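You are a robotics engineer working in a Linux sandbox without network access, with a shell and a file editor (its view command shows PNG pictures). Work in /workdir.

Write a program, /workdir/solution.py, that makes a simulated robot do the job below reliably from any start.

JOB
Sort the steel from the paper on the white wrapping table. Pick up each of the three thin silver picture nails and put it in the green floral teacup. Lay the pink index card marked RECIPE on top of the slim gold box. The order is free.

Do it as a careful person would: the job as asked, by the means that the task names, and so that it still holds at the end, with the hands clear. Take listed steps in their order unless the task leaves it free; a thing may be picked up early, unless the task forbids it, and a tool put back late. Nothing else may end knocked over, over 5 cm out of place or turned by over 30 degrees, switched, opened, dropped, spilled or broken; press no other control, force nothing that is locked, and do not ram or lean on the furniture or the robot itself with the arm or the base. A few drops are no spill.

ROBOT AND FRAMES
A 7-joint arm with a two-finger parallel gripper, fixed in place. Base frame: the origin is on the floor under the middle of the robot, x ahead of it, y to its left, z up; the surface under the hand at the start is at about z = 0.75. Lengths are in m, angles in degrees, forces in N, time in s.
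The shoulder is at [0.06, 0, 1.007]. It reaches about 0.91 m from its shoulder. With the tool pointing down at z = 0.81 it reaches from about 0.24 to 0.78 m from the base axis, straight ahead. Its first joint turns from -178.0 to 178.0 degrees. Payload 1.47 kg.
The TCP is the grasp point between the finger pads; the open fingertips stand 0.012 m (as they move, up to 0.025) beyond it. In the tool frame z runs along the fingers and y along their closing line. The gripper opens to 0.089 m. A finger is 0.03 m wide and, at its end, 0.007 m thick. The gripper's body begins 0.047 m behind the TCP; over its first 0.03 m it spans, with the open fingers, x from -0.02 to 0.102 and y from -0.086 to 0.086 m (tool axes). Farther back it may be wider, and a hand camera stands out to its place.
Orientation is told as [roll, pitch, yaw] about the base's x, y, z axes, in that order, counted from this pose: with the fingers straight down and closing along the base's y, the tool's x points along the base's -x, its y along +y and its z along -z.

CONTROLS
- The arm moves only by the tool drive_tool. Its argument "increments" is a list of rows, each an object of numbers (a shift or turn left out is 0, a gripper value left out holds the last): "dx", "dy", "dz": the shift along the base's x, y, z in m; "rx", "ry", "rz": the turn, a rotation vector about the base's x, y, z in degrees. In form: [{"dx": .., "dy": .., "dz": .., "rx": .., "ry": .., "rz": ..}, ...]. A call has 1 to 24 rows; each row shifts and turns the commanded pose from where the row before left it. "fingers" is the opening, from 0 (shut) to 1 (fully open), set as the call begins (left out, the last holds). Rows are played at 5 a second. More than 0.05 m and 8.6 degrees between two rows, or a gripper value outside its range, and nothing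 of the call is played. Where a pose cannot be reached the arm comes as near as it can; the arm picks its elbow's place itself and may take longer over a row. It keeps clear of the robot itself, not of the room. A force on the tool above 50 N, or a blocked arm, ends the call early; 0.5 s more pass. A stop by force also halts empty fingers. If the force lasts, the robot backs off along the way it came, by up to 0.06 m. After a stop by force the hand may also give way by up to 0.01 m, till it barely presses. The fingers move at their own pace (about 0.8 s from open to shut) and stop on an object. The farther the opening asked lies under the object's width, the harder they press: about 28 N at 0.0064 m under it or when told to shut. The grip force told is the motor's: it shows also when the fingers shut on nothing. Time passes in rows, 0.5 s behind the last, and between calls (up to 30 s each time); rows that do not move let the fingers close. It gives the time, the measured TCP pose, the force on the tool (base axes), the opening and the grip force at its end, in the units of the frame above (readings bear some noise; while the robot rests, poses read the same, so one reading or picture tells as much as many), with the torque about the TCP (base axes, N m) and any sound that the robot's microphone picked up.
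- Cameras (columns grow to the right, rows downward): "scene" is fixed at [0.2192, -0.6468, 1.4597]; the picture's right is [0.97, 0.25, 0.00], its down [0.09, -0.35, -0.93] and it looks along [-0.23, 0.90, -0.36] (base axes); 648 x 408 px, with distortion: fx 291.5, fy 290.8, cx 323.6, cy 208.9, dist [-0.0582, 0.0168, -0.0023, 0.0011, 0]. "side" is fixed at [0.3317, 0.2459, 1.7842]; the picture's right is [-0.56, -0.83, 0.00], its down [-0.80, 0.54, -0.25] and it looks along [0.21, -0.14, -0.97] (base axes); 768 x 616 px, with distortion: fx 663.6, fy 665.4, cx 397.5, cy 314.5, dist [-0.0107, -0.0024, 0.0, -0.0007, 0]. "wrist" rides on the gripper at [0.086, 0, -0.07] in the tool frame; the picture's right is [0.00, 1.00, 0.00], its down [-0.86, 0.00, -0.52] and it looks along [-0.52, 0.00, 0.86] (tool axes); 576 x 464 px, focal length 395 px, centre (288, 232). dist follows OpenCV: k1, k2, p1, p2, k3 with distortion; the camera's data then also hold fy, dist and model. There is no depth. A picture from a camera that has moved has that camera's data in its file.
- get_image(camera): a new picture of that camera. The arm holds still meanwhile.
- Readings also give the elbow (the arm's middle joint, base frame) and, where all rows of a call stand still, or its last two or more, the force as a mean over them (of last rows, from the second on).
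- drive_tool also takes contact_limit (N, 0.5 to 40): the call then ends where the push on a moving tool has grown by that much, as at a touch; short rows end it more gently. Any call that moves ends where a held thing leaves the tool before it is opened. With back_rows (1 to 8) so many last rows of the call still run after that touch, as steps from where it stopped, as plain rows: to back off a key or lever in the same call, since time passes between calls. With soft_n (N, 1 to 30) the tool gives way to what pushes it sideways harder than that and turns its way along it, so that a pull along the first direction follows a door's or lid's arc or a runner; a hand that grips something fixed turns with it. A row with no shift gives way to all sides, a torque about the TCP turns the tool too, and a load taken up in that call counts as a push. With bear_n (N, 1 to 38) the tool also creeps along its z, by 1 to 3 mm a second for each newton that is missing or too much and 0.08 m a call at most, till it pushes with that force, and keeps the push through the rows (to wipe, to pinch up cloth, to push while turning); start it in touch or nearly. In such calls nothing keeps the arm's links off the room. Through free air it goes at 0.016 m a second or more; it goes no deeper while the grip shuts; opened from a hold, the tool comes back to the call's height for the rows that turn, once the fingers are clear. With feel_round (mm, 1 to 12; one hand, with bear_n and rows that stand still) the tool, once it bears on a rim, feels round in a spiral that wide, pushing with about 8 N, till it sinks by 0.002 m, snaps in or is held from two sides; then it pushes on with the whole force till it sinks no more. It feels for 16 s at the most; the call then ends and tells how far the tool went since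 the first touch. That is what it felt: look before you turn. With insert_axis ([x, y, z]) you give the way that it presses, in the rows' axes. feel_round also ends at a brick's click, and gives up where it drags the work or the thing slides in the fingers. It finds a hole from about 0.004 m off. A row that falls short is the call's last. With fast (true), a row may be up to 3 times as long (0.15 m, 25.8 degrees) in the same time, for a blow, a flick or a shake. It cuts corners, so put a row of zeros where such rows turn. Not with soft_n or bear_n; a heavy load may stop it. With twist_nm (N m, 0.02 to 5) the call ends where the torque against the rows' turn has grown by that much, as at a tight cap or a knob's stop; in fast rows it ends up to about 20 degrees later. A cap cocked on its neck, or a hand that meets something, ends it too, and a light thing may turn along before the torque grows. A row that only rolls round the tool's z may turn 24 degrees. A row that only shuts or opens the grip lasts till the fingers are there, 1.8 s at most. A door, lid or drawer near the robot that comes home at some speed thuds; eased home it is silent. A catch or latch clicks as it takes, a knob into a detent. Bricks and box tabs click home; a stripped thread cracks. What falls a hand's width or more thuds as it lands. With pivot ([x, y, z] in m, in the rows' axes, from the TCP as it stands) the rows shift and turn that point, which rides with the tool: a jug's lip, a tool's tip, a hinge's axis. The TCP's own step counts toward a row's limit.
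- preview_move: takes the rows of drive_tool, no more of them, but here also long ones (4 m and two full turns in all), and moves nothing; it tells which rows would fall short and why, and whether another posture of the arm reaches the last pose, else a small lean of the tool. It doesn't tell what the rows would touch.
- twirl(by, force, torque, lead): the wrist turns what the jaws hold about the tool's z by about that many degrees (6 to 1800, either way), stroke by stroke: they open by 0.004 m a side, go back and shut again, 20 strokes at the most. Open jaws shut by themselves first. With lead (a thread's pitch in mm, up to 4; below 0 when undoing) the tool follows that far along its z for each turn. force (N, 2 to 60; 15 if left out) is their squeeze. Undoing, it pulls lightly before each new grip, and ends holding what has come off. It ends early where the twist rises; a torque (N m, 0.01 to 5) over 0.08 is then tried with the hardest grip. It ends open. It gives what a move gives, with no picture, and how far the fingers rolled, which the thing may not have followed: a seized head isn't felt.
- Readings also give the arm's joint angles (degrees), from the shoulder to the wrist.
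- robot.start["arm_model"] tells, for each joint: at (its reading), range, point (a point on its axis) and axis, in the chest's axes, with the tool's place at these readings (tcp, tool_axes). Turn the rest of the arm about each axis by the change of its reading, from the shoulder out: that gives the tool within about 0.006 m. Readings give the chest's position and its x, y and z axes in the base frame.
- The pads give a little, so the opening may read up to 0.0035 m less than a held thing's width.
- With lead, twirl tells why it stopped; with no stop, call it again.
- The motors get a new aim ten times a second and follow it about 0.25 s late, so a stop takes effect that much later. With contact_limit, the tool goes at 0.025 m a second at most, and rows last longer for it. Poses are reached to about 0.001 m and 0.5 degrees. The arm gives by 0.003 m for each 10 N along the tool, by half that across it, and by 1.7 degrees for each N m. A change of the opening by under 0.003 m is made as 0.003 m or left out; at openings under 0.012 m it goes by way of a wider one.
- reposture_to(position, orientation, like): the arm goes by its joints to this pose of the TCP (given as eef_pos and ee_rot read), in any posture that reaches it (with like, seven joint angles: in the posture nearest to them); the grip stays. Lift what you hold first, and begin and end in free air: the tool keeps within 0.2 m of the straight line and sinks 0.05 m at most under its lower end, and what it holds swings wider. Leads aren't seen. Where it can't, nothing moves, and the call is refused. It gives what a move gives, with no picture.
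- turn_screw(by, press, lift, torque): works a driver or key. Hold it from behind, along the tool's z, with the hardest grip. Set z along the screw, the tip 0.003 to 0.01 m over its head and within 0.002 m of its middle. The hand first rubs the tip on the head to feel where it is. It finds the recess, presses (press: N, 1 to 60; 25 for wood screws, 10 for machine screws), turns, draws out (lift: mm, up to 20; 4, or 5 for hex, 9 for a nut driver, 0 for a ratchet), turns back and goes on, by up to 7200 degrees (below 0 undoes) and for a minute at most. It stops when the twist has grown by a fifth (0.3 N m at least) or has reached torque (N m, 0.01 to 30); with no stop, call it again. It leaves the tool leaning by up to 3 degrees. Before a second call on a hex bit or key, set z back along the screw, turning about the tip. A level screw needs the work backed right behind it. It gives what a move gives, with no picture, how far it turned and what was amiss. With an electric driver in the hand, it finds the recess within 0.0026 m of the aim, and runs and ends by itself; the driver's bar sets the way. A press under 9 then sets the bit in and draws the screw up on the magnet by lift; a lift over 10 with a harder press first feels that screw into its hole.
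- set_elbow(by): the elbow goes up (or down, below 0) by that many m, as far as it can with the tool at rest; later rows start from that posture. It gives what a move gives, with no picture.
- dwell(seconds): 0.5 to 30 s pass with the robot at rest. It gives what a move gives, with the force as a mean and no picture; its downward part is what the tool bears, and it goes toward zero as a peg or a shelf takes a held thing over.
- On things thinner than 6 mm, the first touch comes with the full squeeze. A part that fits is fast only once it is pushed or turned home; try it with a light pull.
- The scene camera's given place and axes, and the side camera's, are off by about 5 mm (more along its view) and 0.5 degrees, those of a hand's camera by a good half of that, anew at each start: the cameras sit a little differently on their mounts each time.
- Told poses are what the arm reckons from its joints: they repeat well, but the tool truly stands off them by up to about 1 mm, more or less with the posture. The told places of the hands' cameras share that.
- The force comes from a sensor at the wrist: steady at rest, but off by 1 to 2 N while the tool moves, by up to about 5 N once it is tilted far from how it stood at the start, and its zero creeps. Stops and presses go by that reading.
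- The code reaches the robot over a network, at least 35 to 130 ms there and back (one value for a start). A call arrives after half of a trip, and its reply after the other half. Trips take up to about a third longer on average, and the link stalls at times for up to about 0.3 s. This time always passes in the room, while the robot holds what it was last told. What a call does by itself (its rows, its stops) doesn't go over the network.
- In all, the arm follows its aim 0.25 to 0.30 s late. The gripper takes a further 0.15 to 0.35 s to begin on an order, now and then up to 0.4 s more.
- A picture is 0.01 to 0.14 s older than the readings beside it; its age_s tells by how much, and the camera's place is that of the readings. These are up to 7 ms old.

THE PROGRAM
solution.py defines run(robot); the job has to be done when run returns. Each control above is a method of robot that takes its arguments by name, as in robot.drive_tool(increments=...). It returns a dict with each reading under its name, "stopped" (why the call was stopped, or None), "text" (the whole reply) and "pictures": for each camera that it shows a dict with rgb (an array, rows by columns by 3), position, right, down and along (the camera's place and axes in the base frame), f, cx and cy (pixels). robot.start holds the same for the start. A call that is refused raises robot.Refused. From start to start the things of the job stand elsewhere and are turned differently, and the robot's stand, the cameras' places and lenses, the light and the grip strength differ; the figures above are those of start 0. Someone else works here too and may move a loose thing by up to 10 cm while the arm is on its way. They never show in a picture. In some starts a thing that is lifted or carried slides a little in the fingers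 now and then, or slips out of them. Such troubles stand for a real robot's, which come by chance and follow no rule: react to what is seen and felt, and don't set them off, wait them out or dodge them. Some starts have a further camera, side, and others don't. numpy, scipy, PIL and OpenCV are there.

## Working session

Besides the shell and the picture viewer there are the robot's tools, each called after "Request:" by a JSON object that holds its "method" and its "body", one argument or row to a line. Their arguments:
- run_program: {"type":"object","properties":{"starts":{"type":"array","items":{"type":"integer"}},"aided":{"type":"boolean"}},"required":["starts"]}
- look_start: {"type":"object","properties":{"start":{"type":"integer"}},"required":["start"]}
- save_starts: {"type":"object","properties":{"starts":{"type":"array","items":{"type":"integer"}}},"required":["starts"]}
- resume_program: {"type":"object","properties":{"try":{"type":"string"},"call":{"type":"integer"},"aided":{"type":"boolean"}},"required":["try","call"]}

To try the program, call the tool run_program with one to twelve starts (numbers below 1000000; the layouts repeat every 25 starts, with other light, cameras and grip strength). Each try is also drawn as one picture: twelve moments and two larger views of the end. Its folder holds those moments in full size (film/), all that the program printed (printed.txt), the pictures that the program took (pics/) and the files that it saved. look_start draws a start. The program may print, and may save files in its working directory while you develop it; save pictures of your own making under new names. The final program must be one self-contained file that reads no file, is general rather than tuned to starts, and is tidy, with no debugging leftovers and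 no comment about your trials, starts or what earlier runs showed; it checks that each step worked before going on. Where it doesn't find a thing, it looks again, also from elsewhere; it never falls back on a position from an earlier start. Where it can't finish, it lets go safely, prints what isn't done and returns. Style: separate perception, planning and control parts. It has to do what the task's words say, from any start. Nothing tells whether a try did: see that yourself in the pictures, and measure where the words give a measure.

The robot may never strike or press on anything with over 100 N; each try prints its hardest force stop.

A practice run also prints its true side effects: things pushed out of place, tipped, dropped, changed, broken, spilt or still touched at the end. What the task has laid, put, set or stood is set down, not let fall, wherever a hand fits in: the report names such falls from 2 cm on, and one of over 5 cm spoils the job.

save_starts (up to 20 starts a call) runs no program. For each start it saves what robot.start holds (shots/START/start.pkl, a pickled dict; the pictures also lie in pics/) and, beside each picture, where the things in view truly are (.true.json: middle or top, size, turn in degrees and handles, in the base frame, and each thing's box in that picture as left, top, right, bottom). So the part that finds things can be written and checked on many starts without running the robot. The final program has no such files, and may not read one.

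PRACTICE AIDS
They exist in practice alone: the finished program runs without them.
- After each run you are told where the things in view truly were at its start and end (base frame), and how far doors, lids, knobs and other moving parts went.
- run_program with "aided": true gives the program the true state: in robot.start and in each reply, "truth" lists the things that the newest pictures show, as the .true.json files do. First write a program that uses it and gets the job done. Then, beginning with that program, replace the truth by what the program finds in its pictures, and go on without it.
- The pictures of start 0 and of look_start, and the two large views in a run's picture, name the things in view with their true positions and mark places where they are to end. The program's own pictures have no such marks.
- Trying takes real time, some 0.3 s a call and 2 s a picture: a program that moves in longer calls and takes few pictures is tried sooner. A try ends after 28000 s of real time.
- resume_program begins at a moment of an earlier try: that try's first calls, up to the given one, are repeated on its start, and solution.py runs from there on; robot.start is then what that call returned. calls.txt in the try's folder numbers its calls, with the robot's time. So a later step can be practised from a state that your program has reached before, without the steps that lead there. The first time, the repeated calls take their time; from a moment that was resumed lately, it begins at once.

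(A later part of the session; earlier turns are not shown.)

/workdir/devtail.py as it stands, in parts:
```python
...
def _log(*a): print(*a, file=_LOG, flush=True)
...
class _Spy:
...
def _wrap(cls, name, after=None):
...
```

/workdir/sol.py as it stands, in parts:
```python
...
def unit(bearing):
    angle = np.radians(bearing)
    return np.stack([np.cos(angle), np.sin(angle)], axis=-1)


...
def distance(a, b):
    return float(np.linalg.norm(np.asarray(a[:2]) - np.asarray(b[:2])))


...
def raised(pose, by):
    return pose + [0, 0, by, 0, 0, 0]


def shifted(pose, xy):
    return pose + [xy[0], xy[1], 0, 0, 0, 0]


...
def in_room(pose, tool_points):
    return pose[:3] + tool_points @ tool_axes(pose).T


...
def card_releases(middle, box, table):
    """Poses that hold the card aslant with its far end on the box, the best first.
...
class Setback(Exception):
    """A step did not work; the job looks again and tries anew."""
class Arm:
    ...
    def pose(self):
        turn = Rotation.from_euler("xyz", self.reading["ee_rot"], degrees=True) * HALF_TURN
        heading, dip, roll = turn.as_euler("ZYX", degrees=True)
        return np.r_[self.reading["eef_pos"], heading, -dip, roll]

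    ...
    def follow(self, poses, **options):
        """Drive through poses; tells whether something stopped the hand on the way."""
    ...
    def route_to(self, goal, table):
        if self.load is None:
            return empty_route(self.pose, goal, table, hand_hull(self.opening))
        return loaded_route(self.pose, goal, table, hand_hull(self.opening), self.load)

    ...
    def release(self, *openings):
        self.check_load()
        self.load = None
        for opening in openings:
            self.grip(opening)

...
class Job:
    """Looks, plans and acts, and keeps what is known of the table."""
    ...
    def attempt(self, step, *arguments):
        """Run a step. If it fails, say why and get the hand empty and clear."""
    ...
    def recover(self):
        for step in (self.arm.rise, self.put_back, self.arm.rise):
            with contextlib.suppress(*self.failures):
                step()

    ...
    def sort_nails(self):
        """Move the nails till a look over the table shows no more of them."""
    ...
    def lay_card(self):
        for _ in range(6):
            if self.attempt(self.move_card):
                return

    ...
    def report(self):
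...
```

```bash
cd /workdir && awk '{printf "%s:%s(%s) ", $1, substr($4,1,3), $2}' runs/027_start5012/calls.txt | fold -w 200 | head -8; echo; diff final_v2.py final_v3.py | head -230
```

```text
1:rep(3.5) 2:dri(5.7) 3:get(5.8) 4:dri(7.5) 5:get(7.6) 6:dri(9.3) 7:get(9.4) 8:dri(11.1) 9:get(11.3) 10:dri(13.6) 11:rep(15.1) 12:get(15.1) 13:dri(17.4) 14:get(17.4) 15:dri(19.7) 16:get(19.7) 17:dri(2
1.7) 18:get(21.8) 19:dri(29.0) 20:get(29.1) 21:pre(29.4) 22:dri(33.0) 23:dri(35.3) 24:dri(36.7) 25:dri(38.0) 26:dri(42.5) 27:rep(43.7) 28:get(43.8) 29:pre(43.9) 30:dri(45.3) 31:get(45.4) 32:dri(48.4) 
33:get(48.4) 34:dri(49.6) 35:dri(51.2) 36:dri(52.7) 37:get(52.8) 38:dri(55.2) 39:get(55.3) 40:pre(55.6) 41:dri(58.8) 42:dri(60.9) 43:dri(62.2) 44:dri(63.6) 45:dri(68.4) 46:get(68.5) 47:pre(68.6) 48:dr
i(69.8) 49:dri(72.2) 50:rep(73.5) 51:get(73.6) 52:dri(74.7) 53:get(74.8) 54:dri(76.1) 55:get(76.2) 56:dri(77.3) 57:get(77.4) 58:dri(78.4) 59:get(78.4) 60:dri(81.4) 61:get(81.4) 62:dri(83.2) 63:get(83.
2) 64:dri(85.0) 65:get(85.0) 66:dri(86.6) 67:get(86.7) 68:dri(89.7) 69:rep(92.5) 70:get(92.5) 71:dri(94.5) 72:get(94.6) 73:dri(97.3) 74:get(97.4) 75:dri(100.2) 76:rep(101.5) 77:get(101.5) 78:dri(108.0
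) 79:get(108.0) 80:dri(112.4) 81:get(112.4) 82:dri(114.0) 83:get(114.1) 84:dri(115.7) 85:get(115.7) 86:dri(117.4) 87:get(117.5) 88:dri(120.4) 89:get(120.5) 90:dri(122.5) 91:get(122.5) 92:dri(125.4) 93
:get(125.5) 94:dri(127.6) 95:get(127.7) 96:dri(135.4) 97:get(135.5) 98:pre(135.8) 99:dri(138.8) 100:dri(141.0) 101:dri(143.2) 102:dri(144.6) 103:dri(148.6) 104:get(148.7) 105:pre(148.9) 106:dri(153.2)
 107:get(153.2) 108:dri(156.2) 109:get(156.3) 110:dri(157.5) 111:dri(159.1) 112:dri(163.1) 113:get(163.1) 114:dri(165.9) 115:get(166.0) 116:dri(167.6) 117:get(167.6) 118:dri(169.4) 119:get(169.4) 120:

40c40
< MAX_ROWS = 24
---
> MAX_ROWS, EMPTY_STEP, LOADED_STEP = 24, 0.044, 0.03
587c587,588
<     A spot that no picture shows stays as on the earlier map; without one it counts as tall.
---
>     A spot that no picture shows, or that the card hides, stays as on the earlier map.
>     A spot that was never seen counts as tall.
591a593
>         self.set_card(card)
593a596
>         hidden = (self.to_card < 0.008) & (earlier is not None)
596c599
<             in_view = photo.sees(points, TABLE_Z) & on_top
---
>             in_view = photo.sees(points, TABLE_Z) & on_top & ~hidden
616d618
<         self.to_card = slab_distance(points, card, CARD_SIZE) if card else np.ones(ROOM.shape)
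620a623,625
>     def set_card(self, card):
>         self.to_card = slab_distance(ROOM.points(), card, CARD_SIZE) if card else np.ones(ROOM.shape)
> 
742,746c747,749
< def arched_route(start, goal, table, hull, step, detour):
<     """Up, across and down again, as low as the things on the table allow."""
<     across = np.array([start, *sweep(start, goal, step)])
<     bulge = detour * np.sin(np.linspace(0, np.pi, len(across)))
<     across[:, :2] += bulge[:, None] * unit(np.linspace(azimuth(start), azimuth(goal), len(across)))
---
> def arched_route(across, table, hull, step):
>     """Up, along a way and down again, as low as the things on the table allow."""
>     start, goal, across = across[0], across[-1], across.copy()
760,773c763,765
< def route_risk(poses, table, hull, load):
<     """A cost for passing tall things, for going high, and for a load that isn't over the clear top."""
<     gaps = np.array([ROOM.read(table.to_tall, in_room(pose, hull)[:, :2]).min() for pose in poses])
<     risk = 30 * np.clip(0.04 - gaps, 0, 0.08)
<     if load is not None:
<         margin = 0.02 + np.linalg.norm(np.ptp(load, axis=0)) / 2
<         xy = np.array([in_room(pose, load).mean(axis=0)[:2] for pose in poses])
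<         things = [ROOM.read(layer, xy) for layer in (table.to_cup, table.to_card, table.to_flat)]
<         risk += [3, 3, 2, 1] @ np.clip(margin - np.array([table.inset(xy), *things]), 0, margin)
<     return risk.sum() + 20 * max(pose[2] for pose in poses)
< 
< 
< def route(start, goal, table, hull, load=None):
<     """The safest of a few routes, the direct one and some that bulge in or out."""
---
> def empty_route(start, goal, table, hull):
>     """The direct route or one that bulges inward, whichever keeps lowest and off the tall things."""
>     direct = np.array([start, *sweep(start, goal, EMPTY_STEP)])
775,778c767,770
<         return arched_route(start, goal, table, hull, 0.044, 0.0)
<     step, bulges = 0.044, (0, -0.12, -0.25)
<     if load is not None:
<         hull, step, bulges = np.vstack([hull, load]), 0.03, (0, -0.12, 0.12, -0.25)
---
>         return arched_route(direct, table, hull, EMPTY_STEP)
>     bulge = np.zeros_like(direct)
>     bulge[:, :2] = unit(np.linspace(azimuth(start), azimuth(goal), len(direct)))
>     bulge *= np.sin(np.linspace(0, np.pi, len(direct)))[:, None]
780,782c772,776
<     for detour in np.array(bulges) * distance(start, goal):
<         path = arched_route(start, goal, table, hull, step, detour)
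<         options.append((route_risk([start, *path], table, hull, load) + 0.3 * abs(detour), path))
---
>     for detour in np.array([0, 0.12, 0.25]) * distance(start, goal):
>         path = [start, *arched_route(direct - detour * bulge, table, hull, EMPTY_STEP)]
>         gaps = np.array([ROOM.read(table.to_tall, in_room(pose, hull)[:, :2]).min() for pose in path])
>         cost = 30 * np.clip(0.04 - gaps, 0, 0.08).sum() + 20 * max(pose[2] for pose in path) + 0.3 * detour
>         options.append((cost, path[1:]))
785a780,803
> def loaded_route(start, goal, table, hull, load):
>     """A route that bends so that the load stays over the clear top, where a fall does least harm."""
>     direct = np.array([start, *sweep(start, goal, LOADED_STEP)])
>     chord = (goal - start)[:2]
>     humps = stats.binom.pmf([[1], [2], [3]], 4, np.linspace(0, 1, len(direct)))
>     bends = np.array(list(itertools.product(np.linspace(-0.75, 0.75, 13), repeat=3))) @ humps
>     shifts = bends[..., None] * [-chord[1], chord[0]]
> 
>     def nearness(distances, tool_points):
>         points = np.array([in_room(pose, tool_points)[:, :2] for pose in direct]) + shifts[:, :, None]
>         return np.clip(1 - ROOM.read(distances, points).min(axis=-1) / 0.04, 0, 2)
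> 
>     offsets = direct[:, :2] + shifts - SHOULDER
>     radii, azimuths = np.linalg.norm(offsets, axis=-1), np.arctan2(offsets[..., 1], offsets[..., 0])
>     strain = (20 * np.abs(radii - np.clip(radii, min(0.3, *radii[0, [0, -1]]), max(0.6, *radii[0, [0, -1]])))
>               + 5 * (np.abs(wrap(direct[:, 3] - np.degrees(azimuths))) > 160))
>     risk = (strain + 8 * nearness(table.to_tall, np.vstack([hull[::3], load]))
>             + 3 * nearness(table.to_cup, load) + 2 * nearness(table.inset(ROOM.points()), load)
>             + nearness(np.minimum(table.to_flat, table.to_card), load))
>     costs = (np.linalg.norm(np.gradient(offsets, axis=1), axis=-1) * (0.3 + risk)).sum(axis=1)
>     direct[:, :2] += shifts[np.argmin(costs)]
>     return arched_route(direct, table, np.vstack([hull, load]), LOADED_STEP)
> 
> 
958a977,1007
> def spots_under(card, table):
>     """Where flat things lie under the card, the middles of those things first."""
>     points = ROOM.points()
>     under = (table.to_flat < 0) & (slab_distance(points, card, CARD_SIZE) < -0.004)
>     return points[under][np.argsort(table.to_flat[under])]
> 
> 
> def pushes_off(card, spots, table):
>     """Straight pushes that take the card off what it lies on; first those that meet least else."""
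>     options = []
>     for side in range(4):
>         bearing = card.yaw + 90 * side
>         setback, half_width = CARD_HALF_SIZE[::-1 if side % 2 else 1]
>         length = setback + ((spots - card.xy) @ unit(bearing)).max() + 0.012
>         along, across = setback + np.linspace(0, length, 20), np.linspace(-half_width, half_width, 20)
>         lane = strip(card.xy, bearing, along, across)
>         in_way = [ROOM.read(layer, lane) < 0 for layer in (table.to_flat, table.to_tall, table.to_cup)]
>         cost = length * (1 + 20 * np.sum([*in_way, table.inset(lane) < 0], axis=0).mean())
>         for move in card_pushes(card, Stroke(bearing, setback, 0.0, length), table)[:1]:
>             if in_reach(raised(move.pose, 0.04)) and in_reach(move.onward[-1]):
>                 options.append((cost, move))
>     return ranked(options)
> 
> 
> def probing_pose(move, spot, card):
>     """A pose like that of a push, with one fingertip on a spot and the other toward the card's middle."""
>     left = unit(move.pose[3] + 90)
>     to_finger = np.copysign(PUSH_OPENING * FULL_OPENING / 2 + 0.003, (spot - card.xy) @ left) * left
>     return np.r_[spot - to_finger, move.pose[2:]]
> 
> 
1120c1169,1171
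<         return route(self.pose, goal, table, hand_hull(self.opening), self.load)
---
>         if self.load is None:
>             return empty_route(self.pose, goal, table, hand_hull(self.opening))
>         return loaded_route(self.pose, goal, table, hand_hull(self.opening), self.load)
1395a1447
>         self.free_card()
1406a1459,1483
>     def free_card(self):
>         """Get the card off things that it has fallen on, and see where they lie afterwards."""
>         for _ in range(4):
>             spots = spots_under(self.card, self.table)
>             if len(spots) < 4:
>                 return
>             self.attempt(self.push_off, spots)
>             self.survey()
>             self.look_for_card()
> 
>     def push_off(self, spots):
>         """Feel how high the card lies, and push it with the fingertips just over what is under it."""
>         move = self.approach(pushes_off(self.card, spots, self.table), 0.04)
>         self.failed_poses.append(move.pose)
>         probe = probing_pose(move, spots[0], self.card)
>         self.arm.move(raised(probe, 0.04), 0.02)
>         self.arm.feel_to(raised(probe, -0.004), 1.5)
>         height = self.arm.pose[2] - probe[2] - CARD_SIZE[2] / 2
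>         for pose in (probe, move.pose):
>             self.arm.move(raised(pose, height + 0.015), 0.02)
>         if self.arm.feel_to(raised(move.pose, height), 1.5):
>             raise Setback("something lies behind the card")
>         self.arm.follow([raised(pose, height) for pose in move.onward], contact_limit=4)
>         self.arm.rise()
> 
1440a1518
>         self.table.set_card(None)
```

```bash
cd /workdir && cat > devdrop2.py <<'E'

# ---- dev harness: let the card go once, short of the box, then recover as usual ----
_wrap(Job, "push_off"); _wrap(Job, "free_card")
def _truth(job, tag):
    r = job.arm.robot.r
    seen = {}
    for cam in ("wrist", "scene", "side"):
        try: T = r.get_image(camera=cam).get("truth") or []
        except r.Refused: continue
        for t in T:
            if "centre" in t and any(w in t["name"] for w in ("gold", "index")):
                seen[t["name"]] = (t["name"][-5:], t["centre"], t.get("yaw"), t.get("tilt"))
    _log("TRUE", tag, sorted(seen.values())); print("TRUE", tag, sorted(seen.values()))
def run(robot):
    job = Job(_Spy(robot)); job.attempt(job.arm.face_outward); job.attempt(job.survey)
    job.sort_nails()
    rng = np.random.default_rng(int(abs(job.card.xy[0]) * 1e6) % 100000)
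    lower = Job.lower_onto_box
    def drop(self, grasp):
        Job.lower_onto_box = lower
        move = card_releases(grasp.middle, self.box, self.table)[0]
        path = self.arm.route_to(raised(move.pose, 0.04), self.table)
        short = rng.uniform(0.0, 0.075)
        stop = next(i for i, p in enumerate(path) if distance(in_room(p, grasp.middle[None])[0], in_room(path[-1], grasp.middle[None])[0]) <= short)
        self.arm.follow(path[:stop + 1])
        self.arm.release(1.0); self.arm.move(shifted(self.arm.pose, -0.05 * unit(self.arm.pose[3] - 90)), 0.02)
        _log("DROP", short); _truth(self, "dropped %.3f" % short)
        raise Setback("harness drop")
    Job.lower_onto_box = drop
    job.lay_card(); job.recover(); job.report(); _truth(job, "end"); _pk.dump(tuple(job.calibration), open("cal.pkl", "wb"))
E
cat sol.py devtail.py devdrop2.py > solution.py
```

```text
(no output)
```

Request:
{"method": "run_program", "body": {
  "starts": [250,252,255,256,258,266],
  "aided": true
}}

```text
start 250: the program ran to its end; ended at 222 s after 150 calls; force stops 0; side effects: none; picture: runs/028_start250/film.png
truly, at the start (base frame, m): picture nail middle [0.532, 0.297, 0.752], turned -114.0 degrees; floral teacup middle [0.345, 0.11, 0.778], turned -52.0 degrees; picture nail middle [0.687, 0.055, 0.752], turned 42.0 degrees; picture nail middle [0.446, 0.286, 0.752], turned -47.0 degrees; index card middle [0.319, 0.294, 0.751], turned -75.0 degrees; slim gold box middle [0.795, 0.043, 0.758], turned -54.0 degrees
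truly, at the end (base frame, m): floral teacup middle [0.345, 0.11, 0.778], turned -52.0 degrees; picture nail middle [0.338, 0.111, 0.781], turned -88.0 degrees; index card middle [0.776, 0.083, 0.767], turned -54.0 degrees; slim gold box middle [0.795, 0.043, 0.758], turned -54.0 degrees; ballpoint pen middle [0.75, -0.085, 0.833], turned -52.0 degrees; invoice middle [0.76, -0.125, 0.75], its own corners [[0.815, -0.017, 0.75], [0.677, -0.036, 0.75], [0.705, -0.234, 0.75], [0.843, -0.215, 0.75]], 100% lying open; sleeve of brass eyelets middle [0.79, 0.295, 0.756], turned 180.0 degrees; sleeve of brass eyelets middle [0.79, 0.325, 0.756], turned 180.0 degrees; pack of paper napkins middle [0.762, -0.251, 0.889], turned -115.0 degrees; ballpoint pen middle [1.01, -0.02, 0.756], turned -20.0 degrees; wooden gift tag middle [0.6, 0.35, 0.752], turned -90.0 degrees; wooden gift tag middle [0.71, 0.38, 0.752], turned -78.0 degrees; eyelet press ram middle [0.88, 0.42, 0.922], slid to -0.0 (shut 0.0, open 0.042); wooden gift tag middle [0.6, 0.41, 0.752], turned -84.0 degrees; large gift box lid middle [0.795, -0.315, 0.812], turned -126.0 degrees; ledger page middle [1.095, 0.02, 0.75], its own corners [[0.923, -0.018, 0.75], [1.088, -0.157, 0.75], [1.267, 0.057, 0.75], [1.102, 0.196, 0.75]], 100% lying open
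truly, parts that move: eyelet press ram slides from 0 (shut) to 42 (open) mm: -0 at the start, -0 to -0 on the way, -0 at the end
TRUE dropped 0.015 [(' card', [0.776, 0.083, 0.767], -54.0, 0), ('d box', [0.795, 0.043, 0.758], -54.0, 0)]
Setback: harness drop
Done: the nails are in the cup and the card lies on the gold box.
TRUE end [(' card', [0.776, 0.083, 0.767], -54.0, 0), ('d box', [0.795, 0.043, 0.758], -54.0, 0)]

start 252: the program ran to its end; ended at 368 s after 231 calls; force stops 0; side effects: none; picture: runs/028_start252/film.png
truly, at the start (base frame, m): picture nail middle [0.382, 0.267, 0.752], turned 128.0 degrees; floral teacup middle [0.364, 0.163, 0.778], turned -165.0 degrees; picture nail middle [0.265, 0.277, 0.752], turned -117.0 degrees; picture nail middle [0.485, 0.198, 0.752], turned 146.0 degrees; index card middle [0.305, 0.546, 0.751], turned 141.0 degrees; slim gold box middle [0.745, 0.143, 0.758], turned -54.0 degrees; ballpoint pen middle [0.701, 0.016, 0.833], turned -52.0 degrees; pack of paper napkins middle [0.712, -0.151, 0.889], turned -115.0 degrees; glue blister card middle [0.645, -0.302, 0.886], turned -116.0 degrees; small gift box lid middle [0.72, -0.238, 0.872], turned -112.0 degrees; invoice middle [0.71, -0.025, 0.75], its own corners [[0.765, 0.083, 0.75], [0.627, 0.064, 0.75], [0.655, -0.134, 0.75], [0.793, -0.115, 0.75]], 100% lying open; medium gift box lid middle [0.712, -0.235, 0.849], turned -114.0 degrees; small gift box middle [0.72, -0.238, 0.866], turned -112.0 degrees; medium gift box middle [0.712, -0.235, 0.841], turned -114.0 degrees; large gift box lid middle [0.745, -0.215, 0.812], turned -126.0 degrees
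truly, at the end (base frame, m): picture nail middle [0.378, 0.166, 0.765], turned 26.0 degrees; floral teacup middle [0.364, 0.163, 0.778], turned -165.0 degrees; picture nail middle [0.379, 0.159, 0.781], turned 123.0 degrees; index card middle [0.741, 0.163, 0.767], turned 126.0 degrees; slim gold box middle [0.746, 0.143, 0.758], turned -54.0 degrees; ballpoint pen middle [0.701, 0.016, 0.833], turned -52.0 degrees; invoice middle [0.71, -0.025, 0.75], its own corners [[0.765, 0.083, 0.75], [0.627, 0.064, 0.75], [0.655, -0.134, 0.75], [0.793, -0.115, 0.75]], 100% lying open; pack of paper napkins middle [0.712, -0.151, 0.889], turned -115.0 degrees; sleeve of brass eyelets middle [0.74, 0.395, 0.756], turned 180.0 degrees; ballpoint pen middle [0.96, 0.08, 0.756], turned -20.0 degrees; sleeve of brass eyelets middle [0.74, 0.425, 0.756], turned 180.0 degrees; large gift box lid middle [0.745, -0.215, 0.812], turned -126.0 degrees; small gift box lid middle [0.72, -0.238, 0.872], turned -112.0 degrees; medium gift box lid middle [0.712, -0.235, 0.849], turned -114.0 degrees; small gift box middle [0.72, -0.238, 0.866], turned -112.0 degrees; medium gift box middle [0.712, -0.235, 0.841], turned -114.0 degrees
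truly, parts that move: eyelet press ram slides from 0 (shut) to 42 (open) mm: -0 at the start, -0 to -0 on the way, -0 at the end
TRUE dropped 0.068 [(' card', [0.711, 0.241, 0.761], 129.0, 10), ('d box', [0.745, 0.143, 0.758], -54.0, 0)]
Setback: harness drop
Setback: something lies behind the card
Done: the nails are in the cup and the card lies on the gold box.
TRUE end [(' card', [0.741, 0.163, 0.767], 126.0, 0), ('d box', [0.746, 0.143, 0.758], -54.0, 0)]

start 255: the program ran to its end; ended at 210 s after 144 calls; force stops 0; side effects: gift card blank was dropped, not set down; picture: runs/028_start255/film.png
truly, at the start (base frame, m): picture nail middle [0.757, 0.147, 0.752], turned 162.0 degrees; floral teacup middle [0.405, 0.196, 0.778], turned -152.0 degrees; picture nail middle [0.3, 0.199, 0.752], turned 38.0 degrees; picture nail middle [0.582, 0.085, 0.752], turned -80.0 degrees; index card middle [0.282, 0.424, 0.751], turned -163.0 degrees; slim gold box middle [0.745, 0.043, 0.758], turned -54.0 degrees; pack of paper napkins middle [0.712, -0.251, 0.889], turned -115.0 degrees; glue blister card middle [0.645, -0.402, 0.886], turned -116.0 degrees; ballpoint pen middle [0.701, -0.084, 0.833], turned -52.0 degrees; small gift box lid middle [0.72, -0.338, 0.872], turned -112.0 degrees; medium gift box lid middle [0.712, -0.335, 0.849], turned -114.0 degrees; small gift box middle [0.72, -0.338, 0.866], turned -112.0 degrees; medium gift box middle [0.712, -0.335, 0.841], turned -114.0 degrees; large gift box lid middle [0.745, -0.315, 0.812], turned -126.0 degrees; invoice middle [0.71, -0.125, 0.75], its own corners [[0.765, -0.016, 0.75], [0.627, -0.036, 0.75], [0.655, -0.234, 0.75], [0.793, -0.214, 0.75]], 100% lying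 open; putty blister card middle [0.768, -0.402, 0.884], turned -76.0 degrees
truly, at the end (base frame, m): picture nail middle [0.415, 0.2, 0.765], turned 172.0 degrees; floral teacup middle [0.405, 0.196, 0.778], turned -152.0 degrees; picture nail middle [0.416, 0.202, 0.76], turned 27.0 degrees; picture nail middle [0.424, 0.196, 0.782], turned -60.0 degrees; index card middle [0.731, 0.018, 0.803], turned -69.0 degrees; slim gold box middle [0.745, 0.043, 0.758], turned -54.0 degrees; ballpoint pen middle [0.701, -0.084, 0.833], turned -52.0 degrees; invoice middle [0.71, -0.125, 0.75], its own corners [[0.765, -0.016, 0.75], [0.627, -0.036, 0.75], [0.655, -0.234, 0.75], [0.793, -0.214, 0.75]], 100% lying open; pack of paper napkins middle [0.712, -0.251, 0.889], turned -115.0 degrees; ballpoint pen middle [0.96, -0.02, 0.756], turned -20.0 degrees; large gift box lid middle [0.745, -0.315, 0.812], turned -126.0 degrees; sleeve of brass eyelets middle [0.74, 0.295, 0.756], turned 180.0 degrees; small gift box lid middle [0.72, -0.338, 0.872], turned -112.0 degrees; medium gift box lid middle [0.712, -0.335, 0.849], turned -114.0 degrees; small gift box middle [0.72, -0.338, 0.866], turned -112.0 degrees; medium gift box middle [0.712, -0.335, 0.841], turned -114.0 degrees
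truly, parts that move: eyelet press ram slides from 0 (shut) to 42 (open) mm: -0 at the start, -0 to -0 on the way, -0 at the end; eyelet press lever turns from 0 (shut) to 62 (open) degrees: -0 at the start, -0 to -0 on the way, -0 at the end
TRUE dropped 0.001 [(' card', [0.731, 0.018, 0.803], -69.0, 145), ('d box', [0.745, 0.043, 0.758], -54.0, 0)]
Setback: harness drop
Done: the nails are in the cup and the card lies on the gold box.
TRUE end [(' card', [0.731, 0.018, 0.803], -69.0, 145), ('d box', [0.745, 0.043, 0.758], -54.0, 0)]

start 256: the program ran to its end; ended at 511 s after 302 calls; force stops 0; side effects: gold box was pushed out of place; picture: runs/028_start256/film.png
truly, at the start (base frame, m): picture nail middle [0.496, 0.247, 0.752], turned -155.0 degrees; floral teacup middle [0.39, 0.085, 0.778], turned 161.0 degrees; picture nail middle [0.416, 0.386, 0.752], turned -125.0 degrees; picture nail middle [0.581, 0.067, 0.752], turned -160.0 degrees; index card middle [0.297, 0.352, 0.751], turned -147.0 degrees; slim gold box middle [0.795, -0.007, 0.758], turned -54.0 degrees; badge blank middle [0.55, 0.52, 0.753], turned 180.0 degrees; leather key fob middle [0.59, 0.43, 0.752], turned -95.0 degrees; wooden gift tag middle [0.6, 0.36, 0.752], turned -84.0 degrees; wooden gift tag middle [0.6, 0.3, 0.752], turned -90.0 degrees
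truly, at the end (base frame, m): picture nail middle [0.401, 0.081, 0.765], turned -163.0 degrees; floral teacup middle [0.39, 0.085, 0.778], turned 161.0 degrees; picture nail middle [0.4, 0.082, 0.759], turned -164.0 degrees; picture nail middle [0.402, 0.073, 0.782], turned 102.0 degrees; index card middle [0.72, 0.052, 0.767], turned -30.0 degrees; slim gold box middle [0.728, 0.037, 0.758], turned -28.0 degrees; ballpoint pen middle [0.75, -0.134, 0.833], turned -52.0 degrees; invoice middle [0.76, -0.175, 0.75], its own corners [[0.815, -0.067, 0.75], [0.677, -0.086, 0.75], [0.705, -0.284, 0.75], [0.843, -0.265, 0.75]], 100% lying open; sleeve of brass eyelets middle [0.79, 0.245, 0.756], turned 180.0 degrees; sleeve of brass eyelets middle [0.79, 0.275, 0.756], turned 180.0 degrees; wooden gift tag middle [0.6, 0.3, 0.752], turned -90.0 degrees; wooden gift tag middle [0.71, 0.33, 0.752], turned -78.0 degrees; pack of paper napkins middle [0.762, -0.301, 0.889], turned -115.0 degrees; wooden gift tag middle [0.6, 0.36, 0.752], turned -84.0 degrees; ballpoint pen middle [1.01, -0.07, 0.756], turned -20.0 degrees; eyelet press ram middle [0.88, 0.37, 0.922], slid to -0.0 (shut 0.0, open 0.042)
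truly, parts that move: eyelet press ram slides from 0 (shut) to 42 (open) mm: -0 at the start, -0 to -0 on the way, -0 at the end; eyelet press lever turns from 0 (shut) to 62 (open) degrees: -0 at the start, -0 to -0 on the way, -0 at the end
TRUE dropped 0.022 [(' card', [0.817, 0.079, 0.761], -86.0, 10), ('d box', [0.795, -0.008, 0.758], -54.0, 0)]
Setback: harness drop
Setback: no pose for it is in reach
Setback: no pose for it is in reach
Setback: no pose for it is in reach
Setback: no pose for it is in reach
Setback: the fingers did not land on the bare table
Done: the nails are in the cup and the card lies on the gold box.
TRUE end [(' card', [0.72, 0.052, 0.767], -30.0, 0), ('d box', [0.728, 0.037, 0.758], -28.0, 0)]

start 258: the program ran to its end; ended at 229 s after 159 calls; force stops 0; side effects: none; picture: runs/028_start258/film.png
truly, at the start (base frame, m): picture nail middle [0.417, 0.272, 0.752], turned 63.0 degrees; floral teacup middle [0.449, 0.023, 0.778], turned -84.0 degrees; picture nail middle [0.372, 0.109, 0.752], turned -55.0 degrees; picture nail middle [0.354, -0.016, 0.752], turned 158.0 degrees; index card middle [0.265, 0.313, 0.751], turned -146.0 degrees; slim gold box middle [0.745, -0.007, 0.758], turned -54.0 degrees; ballpoint pen middle [0.7, -0.134, 0.833], turned -52.0 degrees; pack of paper napkins middle [0.712, -0.301, 0.889], turned -115.0 degrees; invoice middle [0.71, -0.175, 0.75], its own corners [[0.765, -0.067, 0.75], [0.627, -0.086, 0.75], [0.655, -0.284, 0.75], [0.793, -0.265, 0.75]], 100% lying open; small gift box lid middle [0.72, -0.388, 0.872], turned -112.0 degrees; medium gift box lid middle [0.712, -0.385, 0.849], turned -114.0 degrees; glue blister card middle [0.645, -0.452, 0.886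], turned -116.0 degrees; small gift box middle [0.72, -0.388, 0.866], turned -112.0 degrees; medium gift box middle [0.712, -0.385, 0.841], turned -114.0 degrees; large gift box lid middle [0.745, -0.365, 0.812], turned -126.0 degrees
truly, at the end (base frame, m): picture nail middle [0.448, 0.035, 0.765], turned 5.0 degrees; floral teacup middle [0.449, 0.023, 0.778], turned -84.0 degrees; picture nail middle [0.449, 0.026, 0.781], turned 95.0 degrees; index card middle [0.729, 0.043, 0.767], turned 126.0 degrees; slim gold box middle [0.745, -0.007, 0.758], turned -54.0 degrees; ballpoint pen middle [0.7, -0.134, 0.833], turned -52.0 degrees; sleeve of brass eyelets middle [0.74, 0.245, 0.756], turned 180.0 degrees; invoice middle [0.71, -0.175, 0.75], its own corners [[0.765, -0.067, 0.75], [0.627, -0.086, 0.75], [0.655, -0.284, 0.75], [0.793, -0.265, 0.75]], 100% lying open; sleeve of brass eyelets middle [0.74, 0.275, 0.756], turned 180.0 degrees; wooden gift tag middle [0.55, 0.3, 0.752], turned -90.0 degrees; wooden gift tag middle [0.66, 0.33, 0.752], turned -78.0 degrees; pack of paper napkins middle [0.712, -0.301, 0.889], turned -115.0 degrees; ballpoint pen middle [0.96, -0.07, 0.756], turned -20.0 degrees; eyelet press ram middle [0.83, 0.37, 0.922], slid to -0.0 (shut 0.0, open 0.042); wooden gift tag middle [0.55, 0.36, 0.752], turned -84.0 degrees; eyelet press lever middle [0.853, 0.37, 1.086], turned to -0.0 degrees (shut 0.0, open 62.0)
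truly, parts that move: eyelet press ram slides from 0 (shut) to 42 (open) mm: -0 at the start, -0 to -0 on the way, -0 at the end; eyelet press lever turns from 0 (shut) to 62 (open) degrees: -0 at the start, -0 to -0 on the way, -0 at the end
TRUE dropped 0.019 [(' card', [0.729, 0.043, 0.767], 126.0, 0), ('d box', [0.745, -0.007, 0.758], -54.0, 0)]
Setback: harness drop
Done: the nails are in the cup and the card lies on the gold box.
TRUE end [(' card', [0.729, 0.043, 0.767], 126.0, 0), ('d box', [0.745, -0.007, 0.758], -54.0, 0)]

start 266: the program ran to its end; ended at 221 s after 153 calls; force stops 0; side effects: gift card blank was dropped, not set down; picture: runs/028_start266/film.png
truly, at the start (base frame, m): picture nail middle [0.471, 0.224, 0.752], turned 117.0 degrees; floral teacup middle [0.361, 0.271, 0.778], turned 45.0 degrees; picture nail middle [0.744, 0.231, 0.752], turned -13.0 degrees; picture nail middle [0.628, 0.229, 0.752], turned -132.0 degrees; index card middle [0.342, 0.387, 0.751], turned -169.0 degrees; slim gold box middle [0.795, 0.093, 0.758], turned -54.0 degrees
truly, at the end (base frame, m): picture nail middle [0.354, 0.263, 0.765], turned 46.0 degrees; floral teacup middle [0.361, 0.271, 0.778], turned 45.0 degrees; picture nail middle [0.354, 0.26, 0.759], turned -16.0 degrees; picture nail middle [0.361, 0.257, 0.782], turned 132.0 degrees; index card middle [0.756, 0.118, 0.767], turned 142.0 degrees; slim gold box middle [0.795, 0.093, 0.758], turned -54.0 degrees; ballpoint pen middle [0.751, -0.034, 0.833], turned -52.0 degrees; invoice middle [0.76, -0.075, 0.75], its own corners [[0.815, 0.033, 0.75], [0.677, 0.014, 0.75], [0.705, -0.184, 0.75], [0.843, -0.165, 0.75]], 100% lying open; sleeve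 of brass eyelets middle [0.79, 0.345, 0.756], turned 180.0 degrees; pack of paper napkins middle [0.762, -0.201, 0.889], turned -115.0 degrees; sleeve of brass eyelets middle [0.79, 0.375, 0.756], turned 180.0 degrees; ballpoint pen middle [1.01, 0.03, 0.756], turned -20.0 degrees; wooden gift tag middle [0.6, 0.4, 0.752], turned -90.0 degrees; wooden gift tag middle [0.71, 0.43, 0.752], turned -78.0 degrees; eyelet press ram middle [0.88, 0.47, 0.922], slid to -0.0 (shut 0.0, open 0.042); large gift box lid middle [0.795, -0.265, 0.812], turned -126.0 degrees
truly, parts that move: eyelet press ram slides from 0 (shut) to 42 (open) mm: -0 at the start, -0 to -0 on the way, -0 at the end; eyelet press lever turns from 0 (shut) to 62 (open) degrees: -0 at the start, -0 to -0 on the way, -0 at the end
TRUE dropped 0.010 [(' card', [0.756, 0.118, 0.767], 142.0, 0), ('d box', [0.795, 0.093, 0.758], -54.0, 0)]
Setback: harness drop
Done: the nails are in the cup and the card lies on the gold box.
TRUE end [(' card', [0.756, 0.118, 0.767], 142.0, 0), ('d box', [0.795, 0.093, 0.758], -54.0, 0)]
```

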